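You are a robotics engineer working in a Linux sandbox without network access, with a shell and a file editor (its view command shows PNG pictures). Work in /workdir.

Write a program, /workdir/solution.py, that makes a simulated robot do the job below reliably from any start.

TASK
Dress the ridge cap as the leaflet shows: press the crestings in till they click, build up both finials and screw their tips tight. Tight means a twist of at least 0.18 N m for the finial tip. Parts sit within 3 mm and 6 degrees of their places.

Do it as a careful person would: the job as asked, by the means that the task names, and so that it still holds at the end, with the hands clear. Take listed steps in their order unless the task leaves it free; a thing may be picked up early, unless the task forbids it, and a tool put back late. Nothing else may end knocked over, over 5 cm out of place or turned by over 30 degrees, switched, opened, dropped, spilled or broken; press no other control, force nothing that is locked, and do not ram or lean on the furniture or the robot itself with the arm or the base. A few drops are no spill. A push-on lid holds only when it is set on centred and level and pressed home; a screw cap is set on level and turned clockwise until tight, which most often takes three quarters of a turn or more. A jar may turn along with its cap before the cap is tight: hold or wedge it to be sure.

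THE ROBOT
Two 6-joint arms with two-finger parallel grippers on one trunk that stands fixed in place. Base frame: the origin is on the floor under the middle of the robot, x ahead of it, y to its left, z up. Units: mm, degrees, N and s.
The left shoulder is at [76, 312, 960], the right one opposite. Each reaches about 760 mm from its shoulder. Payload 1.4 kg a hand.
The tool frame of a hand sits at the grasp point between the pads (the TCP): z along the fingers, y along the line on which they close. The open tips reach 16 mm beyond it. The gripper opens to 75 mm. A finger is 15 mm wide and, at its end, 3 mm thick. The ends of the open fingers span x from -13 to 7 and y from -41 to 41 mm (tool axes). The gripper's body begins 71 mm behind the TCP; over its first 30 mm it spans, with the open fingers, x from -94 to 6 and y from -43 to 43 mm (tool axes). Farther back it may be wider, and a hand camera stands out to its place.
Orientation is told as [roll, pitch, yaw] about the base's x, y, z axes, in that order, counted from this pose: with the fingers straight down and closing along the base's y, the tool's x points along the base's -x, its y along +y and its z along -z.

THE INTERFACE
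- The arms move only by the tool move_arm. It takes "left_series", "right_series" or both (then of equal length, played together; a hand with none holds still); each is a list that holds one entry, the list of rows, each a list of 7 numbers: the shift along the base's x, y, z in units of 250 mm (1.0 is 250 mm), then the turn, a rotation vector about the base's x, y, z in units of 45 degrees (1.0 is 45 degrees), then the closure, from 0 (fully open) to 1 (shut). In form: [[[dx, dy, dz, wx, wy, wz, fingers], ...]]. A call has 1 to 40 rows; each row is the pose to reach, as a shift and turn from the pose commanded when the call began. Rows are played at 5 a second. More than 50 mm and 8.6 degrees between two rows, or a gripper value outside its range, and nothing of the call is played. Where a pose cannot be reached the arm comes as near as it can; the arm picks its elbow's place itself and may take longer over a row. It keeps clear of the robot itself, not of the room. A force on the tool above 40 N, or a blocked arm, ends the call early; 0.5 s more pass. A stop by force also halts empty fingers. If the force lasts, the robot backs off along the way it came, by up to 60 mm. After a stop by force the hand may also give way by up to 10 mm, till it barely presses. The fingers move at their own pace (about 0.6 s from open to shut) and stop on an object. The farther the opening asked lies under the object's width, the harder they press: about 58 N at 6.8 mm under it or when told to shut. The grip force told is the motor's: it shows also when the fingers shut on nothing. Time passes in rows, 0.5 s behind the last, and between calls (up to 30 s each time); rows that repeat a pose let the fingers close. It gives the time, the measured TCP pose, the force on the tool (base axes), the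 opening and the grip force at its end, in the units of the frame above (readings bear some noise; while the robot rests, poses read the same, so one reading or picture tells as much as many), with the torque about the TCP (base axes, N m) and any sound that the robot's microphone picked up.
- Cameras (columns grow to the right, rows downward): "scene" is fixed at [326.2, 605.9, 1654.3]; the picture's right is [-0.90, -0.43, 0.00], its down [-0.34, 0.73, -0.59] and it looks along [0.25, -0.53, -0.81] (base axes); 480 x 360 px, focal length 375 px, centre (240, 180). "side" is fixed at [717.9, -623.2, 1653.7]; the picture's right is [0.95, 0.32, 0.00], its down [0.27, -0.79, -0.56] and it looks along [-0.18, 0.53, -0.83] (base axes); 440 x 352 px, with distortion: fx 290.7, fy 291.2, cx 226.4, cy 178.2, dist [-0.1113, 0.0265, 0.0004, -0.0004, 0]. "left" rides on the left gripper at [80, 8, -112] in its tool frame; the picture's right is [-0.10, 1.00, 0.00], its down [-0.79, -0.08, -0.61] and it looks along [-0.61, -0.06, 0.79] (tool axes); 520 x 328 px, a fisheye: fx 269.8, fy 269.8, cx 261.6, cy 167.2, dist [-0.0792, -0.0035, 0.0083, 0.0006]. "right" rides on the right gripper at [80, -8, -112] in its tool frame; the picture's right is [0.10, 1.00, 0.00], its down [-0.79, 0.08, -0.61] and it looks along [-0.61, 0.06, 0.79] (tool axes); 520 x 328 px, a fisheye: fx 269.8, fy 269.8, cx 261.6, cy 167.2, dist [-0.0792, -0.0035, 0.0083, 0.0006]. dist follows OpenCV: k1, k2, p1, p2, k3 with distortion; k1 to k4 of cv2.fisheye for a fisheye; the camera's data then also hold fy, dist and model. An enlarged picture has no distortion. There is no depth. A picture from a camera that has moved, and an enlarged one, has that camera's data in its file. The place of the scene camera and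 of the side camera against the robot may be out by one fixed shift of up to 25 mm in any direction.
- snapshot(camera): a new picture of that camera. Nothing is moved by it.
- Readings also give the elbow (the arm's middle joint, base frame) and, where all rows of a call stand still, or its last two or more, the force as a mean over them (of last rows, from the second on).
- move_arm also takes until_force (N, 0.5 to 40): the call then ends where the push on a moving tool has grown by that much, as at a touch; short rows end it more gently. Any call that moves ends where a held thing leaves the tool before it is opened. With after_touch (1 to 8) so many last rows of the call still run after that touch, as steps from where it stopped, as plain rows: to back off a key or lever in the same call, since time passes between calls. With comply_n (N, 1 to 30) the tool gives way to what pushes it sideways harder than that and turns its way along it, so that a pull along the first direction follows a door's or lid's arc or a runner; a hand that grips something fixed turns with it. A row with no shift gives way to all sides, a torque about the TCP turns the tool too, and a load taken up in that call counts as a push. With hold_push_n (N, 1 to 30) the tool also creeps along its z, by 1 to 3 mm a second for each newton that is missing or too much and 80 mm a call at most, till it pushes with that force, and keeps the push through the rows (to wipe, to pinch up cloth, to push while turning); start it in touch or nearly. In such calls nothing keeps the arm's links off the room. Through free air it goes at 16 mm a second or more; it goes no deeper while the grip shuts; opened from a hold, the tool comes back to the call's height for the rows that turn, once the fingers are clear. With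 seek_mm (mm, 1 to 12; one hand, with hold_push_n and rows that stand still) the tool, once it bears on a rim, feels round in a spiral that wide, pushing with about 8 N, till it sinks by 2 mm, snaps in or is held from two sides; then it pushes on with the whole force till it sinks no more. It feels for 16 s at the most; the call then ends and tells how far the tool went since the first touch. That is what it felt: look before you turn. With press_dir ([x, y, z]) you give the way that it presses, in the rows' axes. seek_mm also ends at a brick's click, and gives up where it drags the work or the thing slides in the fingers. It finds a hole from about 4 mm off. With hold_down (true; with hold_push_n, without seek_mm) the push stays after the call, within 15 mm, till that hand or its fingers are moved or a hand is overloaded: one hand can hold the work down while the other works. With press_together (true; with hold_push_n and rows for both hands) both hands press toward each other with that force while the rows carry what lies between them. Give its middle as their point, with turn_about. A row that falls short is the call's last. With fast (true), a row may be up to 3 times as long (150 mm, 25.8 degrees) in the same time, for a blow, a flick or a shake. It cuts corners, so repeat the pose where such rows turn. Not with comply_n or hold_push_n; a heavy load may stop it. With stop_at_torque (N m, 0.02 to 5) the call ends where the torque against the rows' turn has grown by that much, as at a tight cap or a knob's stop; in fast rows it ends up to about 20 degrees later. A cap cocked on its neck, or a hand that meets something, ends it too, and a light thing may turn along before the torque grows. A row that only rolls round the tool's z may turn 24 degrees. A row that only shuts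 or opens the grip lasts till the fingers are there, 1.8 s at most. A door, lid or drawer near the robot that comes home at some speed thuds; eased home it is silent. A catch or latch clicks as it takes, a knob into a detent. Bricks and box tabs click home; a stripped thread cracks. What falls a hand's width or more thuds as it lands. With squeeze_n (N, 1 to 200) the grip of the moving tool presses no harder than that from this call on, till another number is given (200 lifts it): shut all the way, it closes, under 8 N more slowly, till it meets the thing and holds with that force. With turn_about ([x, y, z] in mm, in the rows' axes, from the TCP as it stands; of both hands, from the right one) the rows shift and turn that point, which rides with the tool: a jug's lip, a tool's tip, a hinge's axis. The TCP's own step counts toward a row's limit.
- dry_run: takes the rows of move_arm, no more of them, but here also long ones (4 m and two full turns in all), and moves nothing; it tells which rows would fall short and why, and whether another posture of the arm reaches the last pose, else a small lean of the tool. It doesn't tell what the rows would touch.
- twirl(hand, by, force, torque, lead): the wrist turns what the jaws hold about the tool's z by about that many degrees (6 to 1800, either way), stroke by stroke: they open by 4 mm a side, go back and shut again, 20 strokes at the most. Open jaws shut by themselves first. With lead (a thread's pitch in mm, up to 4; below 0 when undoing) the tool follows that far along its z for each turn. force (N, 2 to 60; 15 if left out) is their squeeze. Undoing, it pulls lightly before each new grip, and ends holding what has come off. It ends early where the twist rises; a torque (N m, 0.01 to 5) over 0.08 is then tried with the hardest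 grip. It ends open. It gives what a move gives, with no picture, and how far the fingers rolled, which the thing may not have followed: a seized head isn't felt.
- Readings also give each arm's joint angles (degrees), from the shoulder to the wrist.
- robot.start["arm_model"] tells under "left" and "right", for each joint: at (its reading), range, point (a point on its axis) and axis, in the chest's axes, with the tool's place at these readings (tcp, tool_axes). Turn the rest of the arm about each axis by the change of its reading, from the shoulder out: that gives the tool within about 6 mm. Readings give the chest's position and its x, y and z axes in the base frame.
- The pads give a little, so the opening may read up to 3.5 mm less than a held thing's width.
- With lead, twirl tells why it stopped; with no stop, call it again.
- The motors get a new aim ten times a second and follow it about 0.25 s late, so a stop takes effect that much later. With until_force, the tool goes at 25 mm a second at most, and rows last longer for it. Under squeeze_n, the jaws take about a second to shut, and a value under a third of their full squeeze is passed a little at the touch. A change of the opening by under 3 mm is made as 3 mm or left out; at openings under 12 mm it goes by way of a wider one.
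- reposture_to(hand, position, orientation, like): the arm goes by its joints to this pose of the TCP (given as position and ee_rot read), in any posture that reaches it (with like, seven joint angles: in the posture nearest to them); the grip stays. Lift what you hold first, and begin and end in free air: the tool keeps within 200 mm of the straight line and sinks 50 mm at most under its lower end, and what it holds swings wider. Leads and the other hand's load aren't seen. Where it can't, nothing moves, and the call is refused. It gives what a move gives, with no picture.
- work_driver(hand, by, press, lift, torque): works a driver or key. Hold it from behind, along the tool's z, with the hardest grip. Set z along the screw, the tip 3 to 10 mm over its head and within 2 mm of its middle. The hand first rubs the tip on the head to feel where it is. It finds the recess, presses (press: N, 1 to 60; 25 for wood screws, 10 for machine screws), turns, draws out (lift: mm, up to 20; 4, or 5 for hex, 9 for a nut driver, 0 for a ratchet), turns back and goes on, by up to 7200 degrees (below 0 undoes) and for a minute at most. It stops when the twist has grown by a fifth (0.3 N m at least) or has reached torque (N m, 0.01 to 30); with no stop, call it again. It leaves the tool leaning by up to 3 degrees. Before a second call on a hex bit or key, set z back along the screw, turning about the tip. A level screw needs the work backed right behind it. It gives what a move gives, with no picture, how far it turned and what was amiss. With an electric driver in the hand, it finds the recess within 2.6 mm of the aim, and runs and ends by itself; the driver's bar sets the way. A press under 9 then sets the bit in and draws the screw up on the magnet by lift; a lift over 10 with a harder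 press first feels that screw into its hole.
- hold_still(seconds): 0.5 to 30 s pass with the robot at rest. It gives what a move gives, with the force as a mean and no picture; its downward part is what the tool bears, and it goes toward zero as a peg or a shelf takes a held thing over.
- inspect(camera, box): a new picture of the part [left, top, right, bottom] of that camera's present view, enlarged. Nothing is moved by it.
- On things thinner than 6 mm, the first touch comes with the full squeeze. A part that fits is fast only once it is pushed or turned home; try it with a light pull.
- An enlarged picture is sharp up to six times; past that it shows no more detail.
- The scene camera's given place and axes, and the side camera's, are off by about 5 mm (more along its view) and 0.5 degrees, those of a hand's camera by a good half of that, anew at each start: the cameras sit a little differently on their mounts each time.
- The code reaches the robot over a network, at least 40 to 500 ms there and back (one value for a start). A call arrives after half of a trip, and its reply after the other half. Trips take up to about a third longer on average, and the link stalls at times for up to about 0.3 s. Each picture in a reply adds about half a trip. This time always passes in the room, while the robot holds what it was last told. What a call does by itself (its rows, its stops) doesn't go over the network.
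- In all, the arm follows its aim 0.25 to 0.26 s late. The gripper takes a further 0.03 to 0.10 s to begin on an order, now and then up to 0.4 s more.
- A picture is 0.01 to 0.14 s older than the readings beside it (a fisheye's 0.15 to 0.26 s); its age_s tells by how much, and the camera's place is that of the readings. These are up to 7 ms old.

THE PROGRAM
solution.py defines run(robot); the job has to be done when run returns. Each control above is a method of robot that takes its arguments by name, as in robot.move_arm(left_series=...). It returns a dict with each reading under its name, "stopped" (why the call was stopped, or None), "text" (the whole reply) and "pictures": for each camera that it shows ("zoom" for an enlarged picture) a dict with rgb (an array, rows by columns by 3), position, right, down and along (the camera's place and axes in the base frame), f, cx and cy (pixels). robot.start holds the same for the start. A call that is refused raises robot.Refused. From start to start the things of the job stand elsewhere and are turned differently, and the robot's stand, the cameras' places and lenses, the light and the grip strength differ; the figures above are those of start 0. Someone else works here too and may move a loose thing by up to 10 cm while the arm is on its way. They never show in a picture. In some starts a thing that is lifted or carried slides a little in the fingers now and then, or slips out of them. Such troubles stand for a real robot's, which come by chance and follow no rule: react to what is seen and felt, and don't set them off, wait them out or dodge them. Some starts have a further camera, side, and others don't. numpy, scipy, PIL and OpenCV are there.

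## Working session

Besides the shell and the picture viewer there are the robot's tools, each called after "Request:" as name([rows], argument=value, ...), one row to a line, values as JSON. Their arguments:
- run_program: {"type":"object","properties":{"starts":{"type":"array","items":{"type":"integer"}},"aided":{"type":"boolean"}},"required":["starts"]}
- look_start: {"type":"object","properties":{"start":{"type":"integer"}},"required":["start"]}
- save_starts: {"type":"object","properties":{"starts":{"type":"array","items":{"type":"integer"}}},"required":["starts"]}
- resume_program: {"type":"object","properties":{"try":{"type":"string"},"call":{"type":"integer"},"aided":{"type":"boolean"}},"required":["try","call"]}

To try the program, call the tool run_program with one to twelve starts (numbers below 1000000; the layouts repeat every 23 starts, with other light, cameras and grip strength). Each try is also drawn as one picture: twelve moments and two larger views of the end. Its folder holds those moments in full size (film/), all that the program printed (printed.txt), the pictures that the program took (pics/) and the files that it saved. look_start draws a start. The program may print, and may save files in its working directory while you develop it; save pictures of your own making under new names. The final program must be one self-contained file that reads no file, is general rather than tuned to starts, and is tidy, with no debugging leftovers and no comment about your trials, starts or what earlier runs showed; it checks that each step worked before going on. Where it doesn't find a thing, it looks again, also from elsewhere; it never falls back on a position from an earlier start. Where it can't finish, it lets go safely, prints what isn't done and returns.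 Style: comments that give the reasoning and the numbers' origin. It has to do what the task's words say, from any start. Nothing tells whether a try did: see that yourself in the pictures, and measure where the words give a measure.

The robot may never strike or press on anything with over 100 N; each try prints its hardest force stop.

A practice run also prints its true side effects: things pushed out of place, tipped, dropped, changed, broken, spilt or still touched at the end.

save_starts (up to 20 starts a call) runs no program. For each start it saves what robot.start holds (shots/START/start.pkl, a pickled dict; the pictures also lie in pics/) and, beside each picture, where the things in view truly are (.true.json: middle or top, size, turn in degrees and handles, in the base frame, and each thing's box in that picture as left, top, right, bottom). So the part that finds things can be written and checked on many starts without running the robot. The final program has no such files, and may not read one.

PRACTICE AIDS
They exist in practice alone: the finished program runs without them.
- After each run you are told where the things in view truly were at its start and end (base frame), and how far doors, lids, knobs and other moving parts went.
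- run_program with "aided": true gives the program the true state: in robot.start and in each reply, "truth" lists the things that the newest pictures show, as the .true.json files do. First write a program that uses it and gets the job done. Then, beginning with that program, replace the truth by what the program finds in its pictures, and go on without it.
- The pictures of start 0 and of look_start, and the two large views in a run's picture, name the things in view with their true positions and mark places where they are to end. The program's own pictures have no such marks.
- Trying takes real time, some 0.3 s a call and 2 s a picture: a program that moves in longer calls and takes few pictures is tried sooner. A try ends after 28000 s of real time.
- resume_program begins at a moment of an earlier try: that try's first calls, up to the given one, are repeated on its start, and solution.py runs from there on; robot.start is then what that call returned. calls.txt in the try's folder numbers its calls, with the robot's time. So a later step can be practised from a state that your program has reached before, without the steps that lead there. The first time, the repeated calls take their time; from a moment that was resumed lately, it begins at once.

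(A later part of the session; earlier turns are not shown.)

View /workdir/v/m.png

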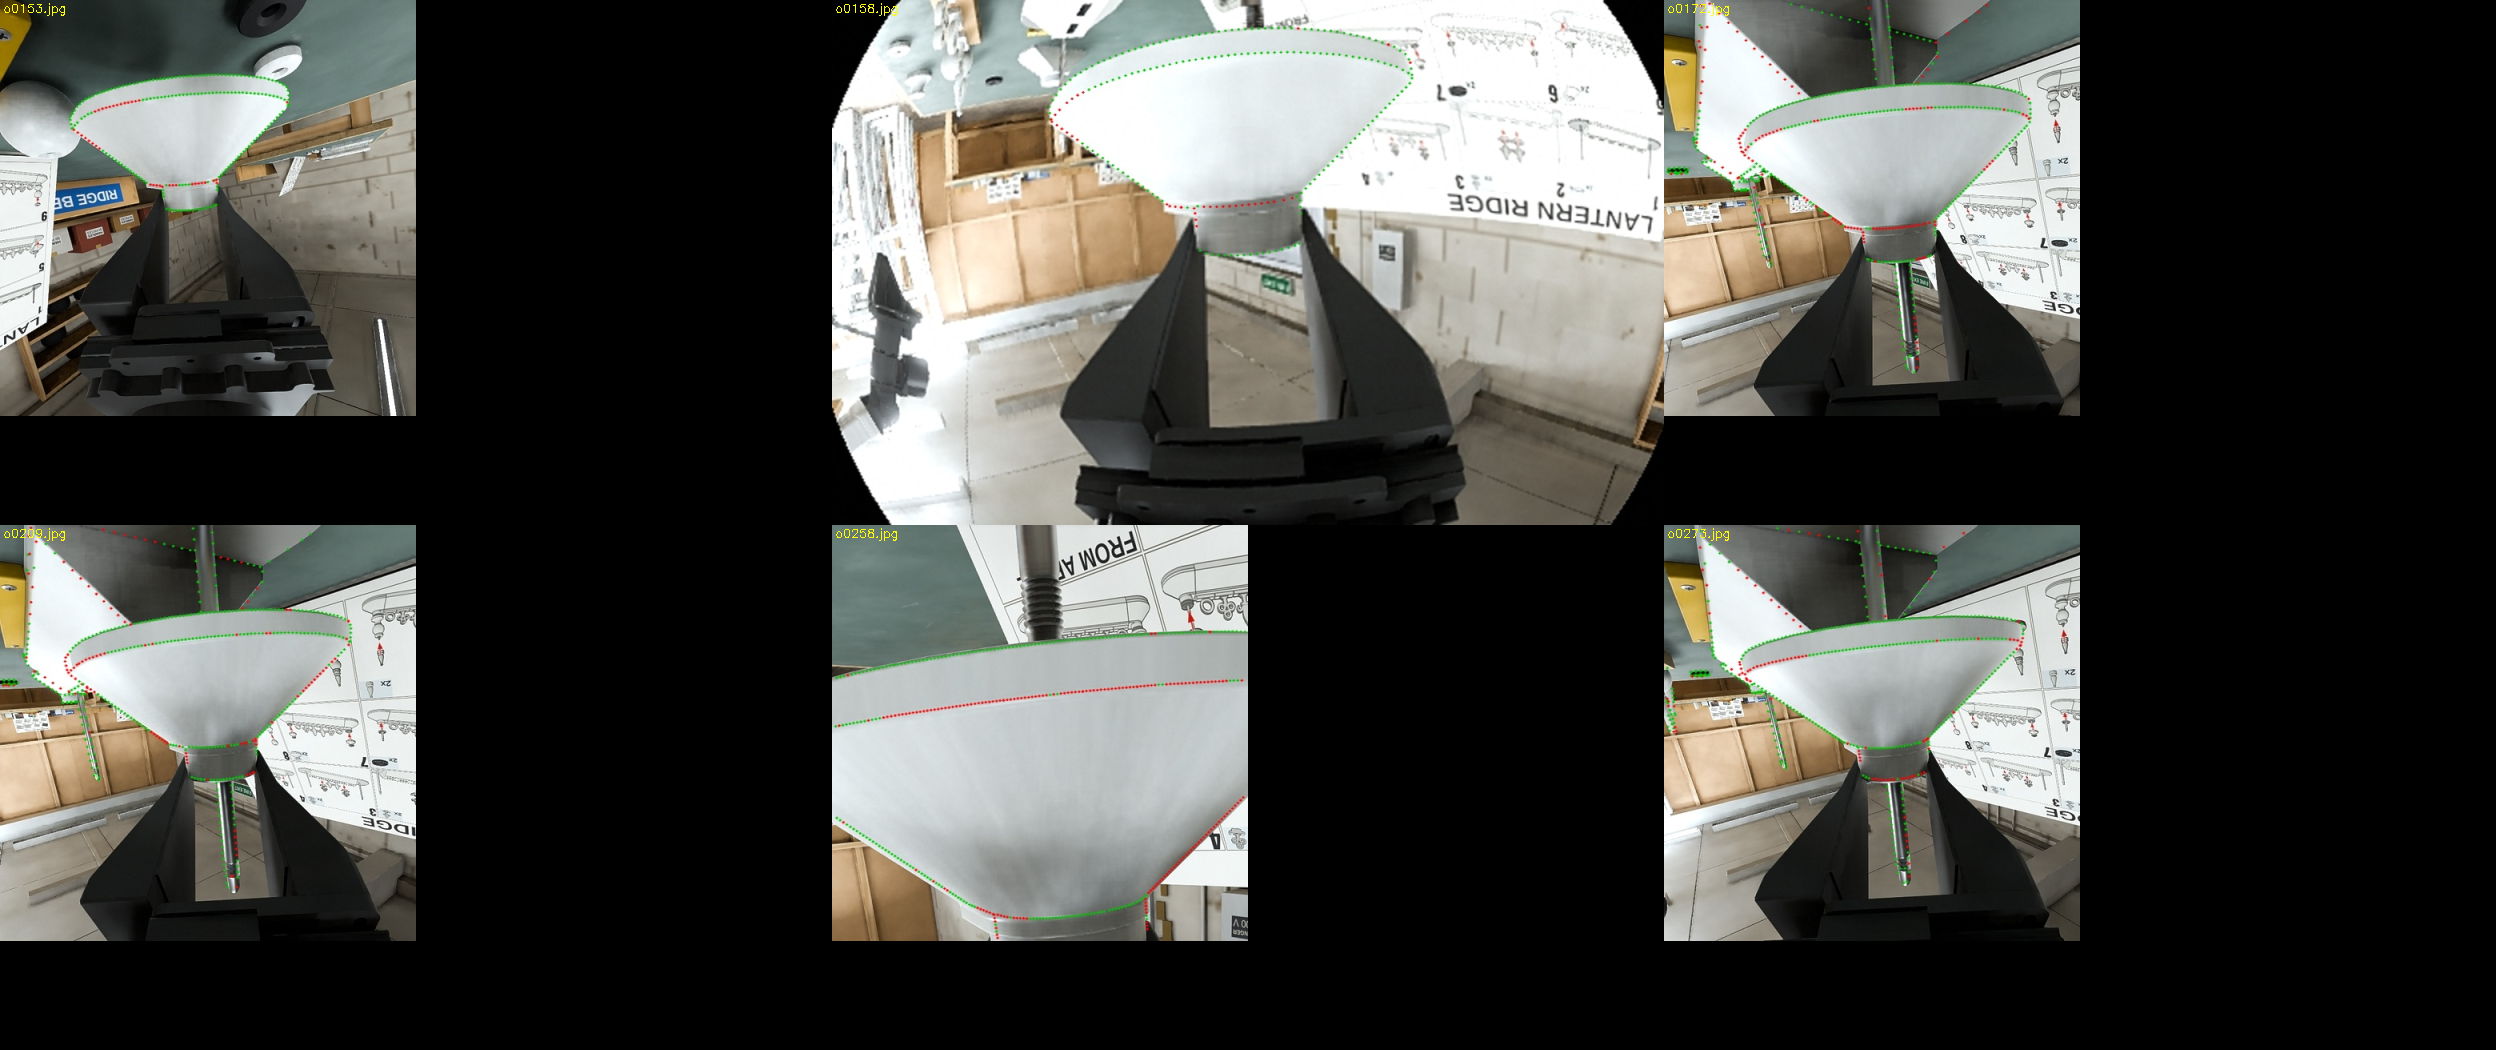

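```bash
cd /workdir; wc -l src/*.py; cat src/75_plans.py
```

```text
    10 src/00_head.py
   174 src/10_geometry.py
   113 src/20_shapes.py
   137 src/30_pictures.py
    78 src/40_belief.py
   276 src/50_arm.py
   213 src/60_eyes.py
    79 src/65_room.py
   303 src/70_survey.py
   185 src/75_plans.py
   481 src/80_skills.py
    14 src/90_job.py
  2063 total

# ---------------------------------------------------------------- choosing how to hold a part

# How high on the part the pads' middle is set, how wide the part is there, and by how much the
# fingers open beyond that. The fingertips' corners lie about 9 mm below the pads' middle, and so
# just clear the table, the hood's slope, the lily's curls and the clover's lower leaves.
Grip = namedtuple("Grip", "height width spare")
GRIPS = dict(lily=Grip(59.5, 21.8, 12), clover=Grip(55, 22, 10), ring=Grip(26, 37, 12),
             hood=Grip(52, 33.6, 16), washer=Grip(10, 34.2, 16), pedestal=Grip(37, 27.4, 16),
             globe=Grip(23, 48.2, 14), collar=Grip(10.5, 34.2, 16), tip=Grip(12.5, 28.2, 16),
             knob=Grip(71.7, 9.4, 20))      # a tip by its top, where knob and taper both bear
LETTING_GO = 5.0     # mm by which the fingers open to let a part go
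RAKING = 45.0        # mm by which a hood that is too far to grip is drawn nearer

Plan = namedtuple("Plan", "cost arm part take put")


def place_of(kind, end):
    """Where the leaflet puts a part on the ridge, toward one end (1 or -1)."""
    if kind in CRESTINGS:
        return standing(end * (CRESTINGS.index(kind) + 0.5) * SLOT_PITCH, 0, RIDGE_TOP)
    below = FINIAL[:FINIAL.index(kind)]
    return standing(end * ROD_X, 0, PLATE_TOP + sum(HEIGHT[other] for other in below), 90 - 90 * end)


def entry_of(kind):
    """How high a part is over its place when its lower end comes to the slot or the rod."""
    return TENON if kind in CRESTINGS else ROD_TOP - place_of(kind, 1)[2, 3]


def holding(kind, lean, bearing):
    """The tool's pose in the frame of the part that it holds."""
    R = hand_axes(lean, bearing)
    return pose(GRIPS[kind].height * UP - R @ PAD, R)


def shortfall(value, least, ample):
    """0 for an ample value, rising to 1 at the least that will do, and endless below that."""
    return np.inf if value < least else (max(ample - value, 0) / (ample - least)) ** 2


def strain(arm, T):
    """How awkward a pose is. The elbow is straight at a reading of 14 degrees. Under 50 the arm
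    trembles as it moves, and under 29 it can't be set to a millimetre at all."""
    if arm.beyond_reach(T):
        return np.inf
    q, miss = arm.joints_for(T, arm.zero)
    if miss > 0.5:
        return np.inf
    return (shortfall(arm.room_in_joints(np.r_[q[:2], 90, q[3:]]), 3, 15) + 2 * shortfall(q[2], 29, 62)
            + 0.05 * ((q[4] - 90) / 30) ** 2)


def stance_cost(arm, tool, width, rise, cloud):
    """How awkward and cramped it is for the hand to stand there, that far open, and to rise."""
    cost = strain(arm, tool) + strain(arm, raised(tool, rise))
    if cost < np.inf:
        fingers, body = gaps(arm, tool, width, cloud)
        cost += shortfall(fingers, 0, 8) + 2 * shortfall(body, 3, 18)
    return cost


def outward(arm, T):
    """The bearing, in the frame of an upright part at T, that leads away from the shoulder."""
    return heading(T[:3, 3] - arm.points[0]) - heading(T[:3, 0])


def stances(arm, kind, T, lean, width, rise, cloud):
    """The cost of each bearing, in the part's frame, from which the hand can hold the part at T
    and rise with it."""
    costs = {bearing: stance_cost(arm, T @ holding(kind, lean, bearing), width, rise, cloud)
             for bearing in ((-90, 90) if kind in CRESTINGS else range(0, 360, 10))
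             if abs(wrap(bearing - outward(arm, T))) < 80}
    return {bearing: cost for bearing, cost in costs.items() if cost < np.inf}


def longest_stroke(arm, T, cloud):
    """The hand's poses, 8 degrees apart and in the frame of a tip at T, along the longest
    clockwise arc that it can make with ease."""
    def easy(hand):
        return stance_cost(arm, T @ hand, GRIPS["tip"].width + GRIPS["tip"].spare, 0, cloud) < 1.3

    def sweep(lean, angles):
        return list(takewhile(easy, (holding("tip", lean, outward(arm, T) + a) for a in angles)))

    return max((sweep(lean, range(4, 70, 8))[::-1] + sweep(lean, range(-4, -70, -8))
                for lean in (55, 60, 65, 70)), key=len)


def plans(arm, part, goal, cloud):
    """Ways to take a part and bring it to its goal with the same lean of the hand.

    Only the hood has a front, so only it must be held from the same side at both ends.
    """
    kind, grip = part.kind, GRIPS[part.kind]
    for lean in np.arange(30, 70, 2.5):
        takes = stances(arm, kind, upright(part.at()), lean, grip.width + grip.spare, 15, cloud)
        puts = takes and stances(arm, kind, goal, lean, grip.width + LETTING_GO, entry_of(kind) + 6, cloud)
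        for a, b in product(takes, puts):
            if a == b or kind != "hood":
                yield Plan(takes[a] + puts[b] + 0.01 * lean, arm, part,
                           holding(kind, lean, a), holding(kind, lean, b))


def cheapest(options):
    """Of options that begin with their cost, the best one that will do at all."""
    return min((option for option in options if option[0] < np.inf), key=lambda option: option[0], default=None)


def holds(arm, part, grip, lean, cloud):
    """Plans for just lifting a finial's part by one of the GRIPS."""
    T, width = upright(part.at()), GRIPS[grip].width + GRIPS[grip].spare
    for swing in range(-45, 46, 5):
        hand = holding(grip, lean, outward(arm, T) + swing)
        yield Plan(stance_cost(arm, T @ hand, width, 15, cloud), arm, part, hand, hand)


def easiest_hold(arm, part, cloud):
    return cheapest(plan for lean in np.arange(35, 70, 2.5) for plan in holds(arm, part, part.kind, lean, cloud))


def tilt_of(axis):
    return min(angle_between(axis, UP), angle_between(axis, -UP))


def turnings(arm, globe, bore, puts, cloud):
    """Plans for taking a globe at one lean of the hand and setting it down at another, which brings
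    its bore nearer to the vertical. Its two ends are alike, so either may come to be on top."""
    T, width = upright(globe.at()), GRIPS["globe"].width + GRIPS["globe"].spare
    for lean, swing in product(range(-5, 56, 5), range(-70, 71, 10)):
        take = holding("globe", lean, outward(arm, T) + swing)
        cost, in_hand = stance_cost(arm, T @ take, width, 15, cloud), bore @ (T @ take)[:3, :3]
        for put in puts:
            yield Plan(cost + tilt_of(put[:3, :3] @ in_hand) / 7, arm, globe, take, put)


def hooks(arm, hood, hand, cloud):
    """Plans for raking a hood nearer with a tip that the hand holds by its knob, from the tip's -x.

    Tilted outward, the tip reaches some 35 mm beyond the pads, and the 45 degree shoulder of its
    foot stands about upright. The waist over that shoulder is laid 5 mm behind the neck's far edge.
    """
    T = upright(hood.at())
    for tilt, swing in product((40, 45, 50, 55), range(-20, 21, 5)):
        frame = standing(0, 0, HEIGHT["hood"], outward(arm, T) + swing)
        start = (frame @ pose((GRIPS["hood"].width / 2 + 5, 0, 0), turn((0, -tilt, 0)))
                 @ pose((8.6, 0, -19.9)) @ hand)
        back = pose(-RAKING * frame[:3, 0])
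        cost = sum(stance_cost(arm, T @ tool, 0, 25, cloud) for tool in (start, back @ start))
        room = gap_to(BOUNDS["hood"], apply(inverse(T @ back), cloud))
        yield Plan(cost + shortfall(room, 0, 10) + ((tilt - 50) / 15) ** 2, arm, hood, start, back @ start)


def easiest_raking(arm, hood, tip, cloud):
    """The cost of raking a hood nearer, and the plans for taking the tip and for hooking with it."""
    options = []
    for lean in range(20, 50, 5):
        take = cheapest(holds(arm, tip, "knob", lean, cloud))
        take = take and take._replace(put=holding("knob", lean, 0))
        hook = take and cheapest(hooks(arm, hood, take.put, cloud))
        options += [(take.cost + hook.cost, take, hook)] if hook else []
    return cheapest(options)


def spots_for(arm, kind, hand, goal, visited, cloud):
    """Costs and poses at which a part, held that way, can be set down to be taken again for its goal.

    It should keep away from where the camera will hang, 137 mm behind the fingers, when the hand
    comes to the visited places from the shoulder's side or 25 degrees off it.
    """
    shoulder, grip = arm.points[0] * (1, 1, 0), GRIPS[kind]
    visited = np.array(visited) * (1, 1, 0)
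    cameras = np.vstack([visited - 137 * unit(visited - shoulder) @ turn((0, 0, a)) for a in (-25, 0, 25)])
    size = np.linalg.norm(SHAPES[kind].corners[:, :2], axis=1).max()
    for radius, bearing in product(range(420, 700, 30), range(-50, 51, 5)):
        place = shoulder + turn((0, 0, bearing)) @ (radius, 0, 0)
        room = np.linalg.norm(cloud[:, :2] - place[:2], axis=1).min() - size
        if room < 15 or not on_work_area(place, size + 20):
            continue
        cost = (shortfall(room, 10, 40) + np.linalg.norm(place[:2] - goal[:2, 3]) / 400
                + np.exp(-np.square(cameras - place).sum(1) / (size + 30) ** 2).sum())
        for swing in range(-40, 41, 20):
            T = standing(*place[:2], TABLE, bearing + swing + 90 - heading(hand[:3, 1]))
            askew = wrap(outward(arm, T) - outward(arm, goal)) / 60 if kind == "hood" else 0
            yield cost + askew ** 2 + stance_cost(arm, T @ hand, grip.width + grip.spare, 15, cloud), T
```

```bash
cd /workdir; cat src/80_skills.py
```

```text
# ---------------------------------------------------------------- handling a part

STROKES = 45         # about twice as many as the thread's 5.6 turns take
ATTEMPTS = 6         # at each place
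AWKWARD = 3.5        # a plan that costs more than this is worth making room for


class Fitter(Bench):
    """Takes the parts and fits them."""

    # ------------------------------------------------------------ taking and setting down

    def sight(self, plan, proof):
        """Makes sure, by that share of its outline, that the part is where the plan has it."""
        part, planned = plan.part, plan.part.at()
        if self.look(plan.arm, part.spot()).proof[part] < proof:
            self.forget(part)
            raise Trouble(f"the {part.kind} isn't where it was")
        change = inverse(planned) @ part.at()
        if np.linalg.norm(change[:3, 3]) > 15 or np.linalg.norm(turn_of(change)) > 15:
            raise Trouble(f"the {part.kind} has moved")

    def take(self, plan, proof, grip=None):
        """Grips a part and lifts it."""
        arm, part, grip = plan.arm, plan.part, GRIPS[grip or plan.part.kind]

        def stance(rise=0):
            return raised(upright(part.at()) @ plan.take, rise)

        # The fingertips stay 15 mm over the part till it has been seen to be still there.
        self.travel(arm, stance(HEIGHT[part.kind] - grip.height + 24), grip.width + grip.spare)
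        self.belief.loosen(part.slot, part.doubts(2, 0.5, 0.3, 2))
        self.sight(plan, proof)
        arm.go(stance(6), step=8)
        for rise in (5, 0, 0, 0):
            self.sight(plan, proof)
            if arm.settle(stance(rise), PAD, (1.5, 1.5, 1.0, 1.5, 1.5, 1.5)) < 1.7 and rise == 0:
                break
        else:
            raise Trouble(f"the hand doesn't come to rest at the {part.kind}")
        if part.kind in CRESTINGS:
            self.emptied.append(inverse(self.ridge.at()) @ stance() @ inverse(plan.put))
        arm.grip(0)
        # The jaws centre the part and square it up. A round or two-faced one counts as turned the
        # way in which it will be set down.
        off = inverse(arm.tool()) @ stance()
        off = nudge(np.r_[off[:3, 3], turn_of(off)] * (1, 0, 1, 0, 1, 0))
        part.put(off @ inverse(plan.put), 0.3, 0.3, 0.5, 0.5, holder=arm)
        part.may_slide(1.2, 1)
        arm.held, arm.gripped, arm.taken_at, arm.sounds = part, grip.width, arm.tool(), ""
        self.check_grip(arm)
        arm.go(raised(arm.tool(), 45), step=8, free=False, push=0.5 * UP)
        self.check_grip(arm)
        self.look(arm, part.spot(15))

    def let_go(self, arm):
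        part, grip = arm.held, GRIPS[arm.held.kind]
        arm.rest()
        arm.grip(grip.width + (LETTING_GO if part.kind in CRESTINGS else grip.spare))
        arm.held = None

    def back_off(self, arm):
        """Draws the open hand back from a part, or straight up if something stands behind it."""
        T = arm.tool()
        path = [pose(-35 * T[:3, 2]) @ T, pose(-60 * T[:3, 2] + 10 * UP) @ T]
        if min(gaps(arm, B, arm.width, self.cloud())[1] for B in path) < 10:
            path = [raised(T, 45)]
        arm.go(*path, step=8)

    def spots(self, arm, part, hand, close_by):
        """Free spots for a finial's part, handy for this arm's rod or close by its shoulder."""
        shoulder = pose(arm.points[0])
        rods = [self.ridge.at() @ place_of(part.kind, end) for end in (1, -1)]
        goal = shoulder if close_by else min(rods, key=lambda T: np.linalg.norm((T - shoulder)[:3, 3]))
        visited = [thing.at()[:3, 3] for thing in self.loose()] + 2 * [goal[:3, 3]]
        return spots_for(arm, part.kind, hand, goal, visited, self.cloud(part))

    def set_down(self, arm, close_by=False):
        """Stands the finial's part that is in the hand on a free spot, or else where it came from."""
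        part = arm.held
        spot = cheapest(self.spots(arm, part, inverse(part.at()), close_by))

        def stance(rise):
            return raised(spot[1] @ inverse(part.at()) if spot else arm.taken_at, rise)

        self.travel(arm, stance(20))
        self.look(arm, part.spot(15))
        self.check_grip(arm)
        arm.go(stance(0), step=4, free=False, push=-UP)
        x, y, _ = part.in_room()[:3, 3]
        yaw = heading(part.in_room()[:3, 0])
        self.let_go(arm)
        part.put(standing(x, y, TABLE, yaw), 3, 0.5, 0.2, 3)
        part.stands = False
        self.back_off(arm)
        self.look(arm, part.spot())

    def put_back(self, arm):
        """Returns the cresting that is in the hand to its rack."""
        part, slot = arm.held, self.emptied[-1]
        self.enter(arm, slot)
        arm.go(self.over(arm, slot, 0), step=4, free=False, push=-UP)
        self.let_go(arm)
        part.put(self.ridge.at() @ slot, 1, 1, 1, 1)
        self.back_off(arm)

    # ------------------------------------------------------------ making room

    def loose(self, *kinds):
        return [thing for thing in self.things if thing.loose and thing.kind in (kinds or FINIAL)]

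    def nearest_first(self, T):
        return sorted(self.arms, key=lambda arm: np.linalg.norm(T[:3, 3] - arm.points[0]))

    def choose(self, parts, goal):
        """The best way to fill a place, by the nearest arm and with the first part if that is easy."""
        best = None
        for part, arm in product(parts, self.nearest_first(goal)):
            best = cheapest([*plans(arm, part, goal, self.cloud(part)), *filter(None, [best])])
            if best and best.cost < 1.5:
                break
        return best

    def most_in_the_way(self, plan, goal=None):
        tools = [plan.part.at() @ plan.take] + ([] if goal is None else [goal @ plan.put])
        return max((other for other in self.loose() if other is not plan.part), default=plan.part,
                   key=lambda other: sum(stance_cost(plan.arm, T, OPEN, 0, apply(other.at(), CLOUDS[other.kind]))
                                         for T in tools))

    def rake(self, take, hook, proof):
        """Draws a hood nearer that stands beyond the fingertips' reach."""
        arm, tip, hood = take.arm, take.part, hook.part

        def stance(drawn, rise):
            tool = hood.at() @ between(hook.take, hook.put, drawn)
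            return raised(tool @ inverse(take.put), rise) @ inverse(tip.at())

        self.take(take, proof, "knob")
        # From the level hand only the neck is in view, so the hood is first seen from a steeper one.
        start = stance(0, 45)
        self.travel(arm, drawn_in(arm, pose(start[:3, 3], hand_axes(42, heading(start[:3, 2])))))
        self.sight(hook, proof)
        self.travel(arm, stance(0, 30))
        for _ in range(2):
            self.look(arm, hood.spot())
            arm.settle(stance(0, 20), apply(tip.at(), (0, 0, 20)), (2, 2, 3, 3, 3, 3))
        for drawn, rise in ((0, -2), (1, 0), (0.8, 5), (0.8, 35)):
            arm.go(stance(drawn, rise), step=4, free=False)
        hood.put(pose((stance(0.8, 0) - stance(0, 0))[:3, 3]) @ hood.at(), 15, 0.5, 0.2, 10)
        self.look(arm, hood.spot())

    def pick_up(self, part, proof, depth=3):
        """Takes up the part, or a tip with which it has raked it nearer, or else a neighbour that
        is in the way of that. Returns the arm, if any of this can be done."""
        arm, bare = self.nearest_first(part.at())[0], self.cloud(*self.loose())
        plan, tips = easiest_hold(arm, part, bare), self.loose("tip")
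        if part.kind == "hood" and tips and not (plan and plan.cost < AWKWARD):
            tip = min(tips, key=lambda tip: np.linalg.norm(tip.at()[:3, 3] - arm.points[0]))
            if raking := easiest_raking(arm, part, tip, self.cloud(part, tip)):
                self.rake(*raking[1:], proof)
                return arm
            plan = (easiest_raking(arm, part, tip, bare) or [None])[-1]
        elif hold := easiest_hold(arm, part, self.cloud(part)):
            self.take(hold, proof)
            return arm
        return plan and depth and self.pick_up(self.most_in_the_way(plan), proof, depth - 1)

    def make_way(self, part, goal, proof, itself):
        """Moves a neighbour that keeps the hand from a part or its goal, or else the part itself:
        nearer, or turned the better way."""
        bare = self.cloud(part, *self.loose())
        plan = not itself and cheapest(plans(self.nearest_first(goal)[0], part, goal, bare))
        if plan and plan.cost < AWKWARD:
            part = self.most_in_the_way(plan, goal)
        arm = part.kind in FINIAL and self.pick_up(part, proof)
        if arm:
            self.set_down(arm)
        return bool(arm)

    def find_bore(self, arm, globe):
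        """The direction of a globe's bore. If no lookout shows its mouth, that is the one which is
        hidden best from all of them."""
        bores = unit(np.random.default_rng(0).normal(size=(3000, 3)))
        scores = np.zeros(len(bores))
        for lookout in LOOKOUTS:
            self.travel(arm, beside(arm, *lookout), OPEN)
            look = self.look(arm, globe.spot())
            if look.seen[globe] > 60 and look.quality[globe] > LIKELY:
                scores += look.mouth_scores(globe, bores)
            if scores.max() > 0.12:
                break
        return bores[scores.argmax()]

    def stand_up(self, globe, proof):
        """Turns a globe that may have rolled till it stands on one of its flats.

        It drops onto a flat by itself once its bore is within 24 degrees of the vertical.
        """
        for _ in range(6):
            arm = self.nearest_first(globe.at())[0]
            bore = self.find_bore(arm, globe)
            if tilt_of(bore) < 20:
                globe.stands = True
                return
            puts = [put for put in (holding("globe", lean, 0) for lean in range(0, 51, 5))
                    if any(cost < AWKWARD for cost, _ in self.spots(arm, globe, put, True))]
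            plan = cheapest(turnings(arm, globe, bore, puts, self.cloud(globe)))
            if not plan:
                raise Trouble("the globe has rolled out of reach")
            self.take(plan, proof)
            self.set_down(arm, close_by=True)
        raise Trouble("the globe won't stand up")

    def fetch(self, kind, end, proof):
        """Gets a part into a hand that can fit it, and returns that arm."""
        for moves in range(5):
            goal = self.ridge.at() @ place_of(kind, end)
            self.search(kind, self.nearest_first(goal))
            parts = sorted(self.loose(kind), key=lambda part: -end * (inverse(self.ridge.at()) @ part.at())[0, 3])
            if not parts:
                raise Trouble(f"no {kind} is to be seen")
            # A cresting that has slipped into its slot has to be taken again, to be pressed home.
            parts = [part for part in parts if np.linalg.norm((part.at() - goal)[:3, 3]) < 10] or parts
            for part in parts:
                if kind == "globe" and not part.stands:
                    self.stand_up(part, proof)
            plan = self.choose(parts, goal)
            if plan and plan.cost < AWKWARD or moves == 4:
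                break
            if not self.make_way(parts[0], goal, proof, itself=kind == "hood" and moves % 2 == 0):
                break
        if not plan:
            raise Trouble(f"the {kind} can't be reached")
        self.take(plan, proof)
        return plan.arm

    # ------------------------------------------------------------ fitting

    def over(self, arm, place, height):
        """The hand's pose with its part at that height over a place on the ridge."""
        return raised(self.ridge.at() @ place, height) @ inverse(arm.held.at())

    def off_place(self, thing, place):
        """How far a part is from a place on the ridge: along it, across it and upward."""
        return (inverse(self.ridge.at()) @ thing.in_room() - place)[:3, 3]

    def height(self, arm, place):
        self.check_grip(arm)
        return self.off_place(arm.held, place)[2]

    def line_up(self, arm, place, height, tolerance, half=35):
        """Looks and corrects till a picture shows the part's lower end over its place."""
        part = arm.held
        lower_end = (0, 0, part.shape.corners[:, 2].min())
        for _ in range(8):
            self.check_grip(arm)
            self.look(arm, (apply(part.in_room(), lower_end), half))
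            goal, point = self.over(arm, place, height), apply(part.at(), lower_end)
            if np.abs(arm.off_by(goal, point, tolerance)[0]).max() < 1:
                return
            arm.settle(goal, point, 0.8 * np.array(tolerance), tries=4)

    def enter(self, arm, place):
        """Brings the tenon into its slot, or the bore onto its rod."""
        part, entry = arm.held, entry_of(arm.held.kind)
        self.travel(arm, self.over(arm, place, entry + 18))
        self.check_grip(arm)
        self.look(arm, part.spot(20))
        for _ in range(5):
            arm.go(self.over(arm, place, entry + 7), step=5)
            self.line_up(arm, place, entry + 6, (1.1, 1.1, 3.5, 1.5, 1.5, 1.5))
            arm.go(self.over(arm, place, entry - 10), step=3, free=False)
            # The arm is so soft that the least rubbing stops it, so it may need a light push.
            for force in (1.5, 3) if part.kind in CRESTINGS else (1, 2):
                if self.height(arm, place) > entry - 7:
                    arm.follow([arm.joints_for(self.over(arm, place, entry - 10))[0]], free=False, push=-force * UP)
            if self.height(arm, place) < entry - 6:
                return
        raise Trouble(f"the {part.kind} won't go in")

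    def press(self, arm, place):
        """Presses a cresting straight down, harder each time, till it clicks.

        The aims that make a straight push lie 10 mm ahead of the hand for each newton, so it takes
        long rows to build it up. A push along a plain line would go sideways and tip the ridge.
        Some of the push is kept at the end, or the arm would spring up and draw the tenon out.
        """
        def clicked():
            return "snap" in arm.sounds or "click" in arm.sounds

        for force in (22, 27, 32, 37, 42):
            if not clicked():
                arm.follow(arm.line([self.over(arm, place, 2)], 3), free=False, push=-3 * UP)
                self.check_grip(arm)
            if not clicked():
                aims = [arm.q + arm.yield_under(-f * UP, arm.q) for f in (6, 6, force, force, force, 8, 5, 3)]
                arm.send(aims, [1] * len(aims), fast=True)
        if not clicked():
            raise Trouble(f"the {arm.held.kind} doesn't click")

    def lower(self, arm, place):
        """Slides a round part down its rod till it rests."""
        arm.go(self.over(arm, place, 0), step=8, free=False)
        if self.height(arm, place) > 2:
            arm.follow([arm.joints_for(self.over(arm, place, 0))[0]], free=False, push=-1.5 * UP)
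        if self.height(arm, place) > 12:
            raise Trouble(f"the {arm.held.kind} sticks on its rod")

    def lower_hood(self, arm, place):
        """Slides a hood down its rod and past the ridge's end.

        Its flat end has 1 mm to spare there, so it is set square, drawn outward against the rod and
        tilted away; where it still catches, it is turned to and fro. It goes in short stages: held
        up in a long one, the arm would tip the ridge.
        """
        top, neck = RIDGE_TOP - PLATE_TOP, pose(GRIPS["hood"].height * UP)
        arm.go(self.over(arm, place, top + 9), step=8, free=False)
        self.line_up(arm, place, top + 9, (2.5, 2.5, 5, 1, 1, 0.7), 70)
        push = 1.5 * (self.ridge.at() @ place)[:3, 0] - UP
        for tilt, twist in ((1.5, 0), (3, 0), (3, 3), (3, -3), (0, 0)):
            before = np.inf
            while 2.5 < (height := self.height(arm, place)) < before - 2:
                swing = neck @ pose(R=turn(np.multiply((0, -tilt, twist), min(height / top, 1)))) @ inverse(neck)
                arm.go(self.over(arm, place @ swing, max(height - 13, -3)), step=5, free=False, push=push)
                before = height
        if self.height(arm, place) > 6:
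            raise Trouble("the hood sticks on its rod")

    def screw(self, arm, tip, place):
        """Turns a tip down its thread, stroke by stroke, till it is tight."""
        width = GRIPS["tip"].width + GRIPS["tip"].spare
        stroke = longest_stroke(arm, upright(tip.at()), self.cloud(tip))

        def poses(hands):
            return [upright(tip.at()) @ hand for hand in hands]

        def nearest():
            return int(np.argmin([np.linalg.norm(turn_of(T @ inverse(arm.tool()))) for T in poses(stroke)]))

        def measure():
            self.belief.loosen(tip.slot, [0, 0, 1, 0, 0, 0])
            self.look(arm, (apply(tip.at(), (0, 0, 5)), 30))
            return self.off_place(tip, place)[2]

        for count in range(STROKES):
            arm.go(*poses(stroke[nearest()::-1]), step=50)
            if count % 3 == 0:
                measure()
            arm.settle(poses(stroke)[0], PAD, (2, 2, 1.5, 2, 2, 3), tries=3)
            arm.grip(0)
            if not arm.holding():
                arm.grip(width)
                self.forget(tip)
                raise Trouble("the tip isn't on its rod")
            tight = (not arm.go(*poses(stroke[1:]), step=50, free=False, stop_at_torque=0.2)
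                     and self.tighten(arm, poses(stroke[nearest():])))
            tip.guess = raised(tip.guess, -PITCH * 8 * nearest() / 360)
            if tight:
                arm.rest()
            arm.grip(width)
            if tight and measure() < 1.5:
                return
        raise Trouble("the tip doesn't get tight")

    def tighten(self, arm, arc):
        """Goes on along the arc in small steps, and tells whether the tip got tight.

        The joints' friction adds up to 0.11 N m to the reading, so 0.32 leaves more than the 0.18 asked.
        """
        firm = 0
        for A, B in zip(arc, arc[1:]):
            for share in (0.5, 1):
                arm.go(between(A, B, share), step=50, free=False)
                firm += arm.twist > 0.32
                if firm == 3 or arm.twist > 0.48:
                    return True
        return False

    def fitted(self, kind, end):
        return next((thing for thing in self.things
                     if thing.kind == kind and thing.fitted_to and thing.guess[0, 3] * end > 0), None)

    def seat(self, part, place):
        """Takes a part for sitting in its place. A tip first rests on the end of its rod."""
        tip = part.kind == "tip"
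        part.put(raised(place, THREAD * tip), 0.4, 2 if tip else 0.5, 0.3, 0.5, fitted_to=self.ridge)

    def confirm(self, arm, part):
        """Makes sure that a part shows in its place. White on white its outline may be faint; then
        it is viewed from the lookouts too, and must at least not turn up on the table."""
        part.credit = self.look(arm, part.spot(20)).proof[part]
        for lookout in LOOKOUTS:
            if part.fitted_to and part.credit < LIKELY:
                self.travel(arm, beside(arm, *lookout), OPEN)
                look = self.look(arm, part.spot(20))
                part.credit = max(part.credit, look.proof[part])
                self.discover(look)
        if part.fitted_to and part.credit < FAINT:
            self.forget(part)
        if not part.fitted_to:
            raise Trouble("a part isn't in its place")
        part.credit = 1.0

    def fit(self, kind, end, proof):
        place = place_of(kind, end)
        arm, part = self.nearest_first(self.ridge.at() @ place)[0], self.fitted(kind, end)
        if not part:
            arm = next((arm for arm in self.arms if arm.held), None) or self.fetch(kind, end, proof)
            part = arm.held
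            self.enter(arm, place)
            if kind in CRESTINGS:
                self.press(arm, place)
            elif kind == "hood":
                self.lower_hood(arm, place)
            else:
                self.lower(arm, place)
            self.let_go(arm)
            self.seat(part, place)
        if kind == "tip":
            self.screw(arm, part, place)
        self.back_off(arm)
        self.confirm(arm, part)
        self.park(arm)

    # ------------------------------------------------------------ when things go wrong

    def recover(self, arm, kind, end, attempt):
        """Brings a hand up clear. A part that has left it has to be found anew, unless it was over
        its place, and one that can't be fitted as it is held is set down."""
        place, part = place_of(kind, end), arm.held
        # What it has learnt of its friction while it was held up by something is worthless.
        arm.lead, arm.droop = FRICTION_LEAD, np.zeros(6)
        if not part:
            return
        at_place = (np.abs(self.off_place(part, place)) < (10, 10, entry_of(kind) + 25)).all()
        if not arm.holding():
            self.let_go(arm)
            if not at_place:
                self.dropped.add(part.kind)
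                self.forget(part)
            elif kind in FINIAL:
                self.seat(part, place)
            else:
                part.put(self.ridge.at() @ place, 1, 2, 1, 1)
                self.back_off(arm)
            return
        if at_place:
            arm.go(self.over(arm, place, entry_of(kind) + 18), step=8, free=False, push=UP)
            part.may_slide(2, 6)
            if attempt > 1:
                self.reorient()
        # A globe may have turned in the fingers without that showing.
        if part.kind in FINIAL and (part.kind != kind or kind == "globe"
                                    or strain(arm, self.over(arm, place, 0)) > AWKWARD):
            self.set_down(arm)

    def fill(self, kind, end):
        """Fills one place on the ridge, trying again where a step fails."""
        for attempt in range(ATTEMPTS):
            try:
                for arm in self.arms if attempt else ():
                    self.recover(arm, kind, end, attempt)
                # A part that is found again where it seemed to be gone is just hard to make out.
                return self.fit(kind, end, proof=FAINT if attempt else LIKELY)
            except self.mishaps as mishap:
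                if attempt == ATTEMPTS - 1:
                    raise
                print(f"Trying again: {mishap}.")

    def withdraw(self):
        """Empties the hands as gently as it can, and takes them clear."""
        for arm in self.arms:
            with suppress(*self.mishaps):
                if arm.held:
                    (self.put_back if arm.held.kind in CRESTINGS else self.set_down)(arm)
            with suppress(*self.mishaps):
                if arm.held:
                    self.let_go(arm)
                    self.back_off(arm)
                self.park(arm)
```

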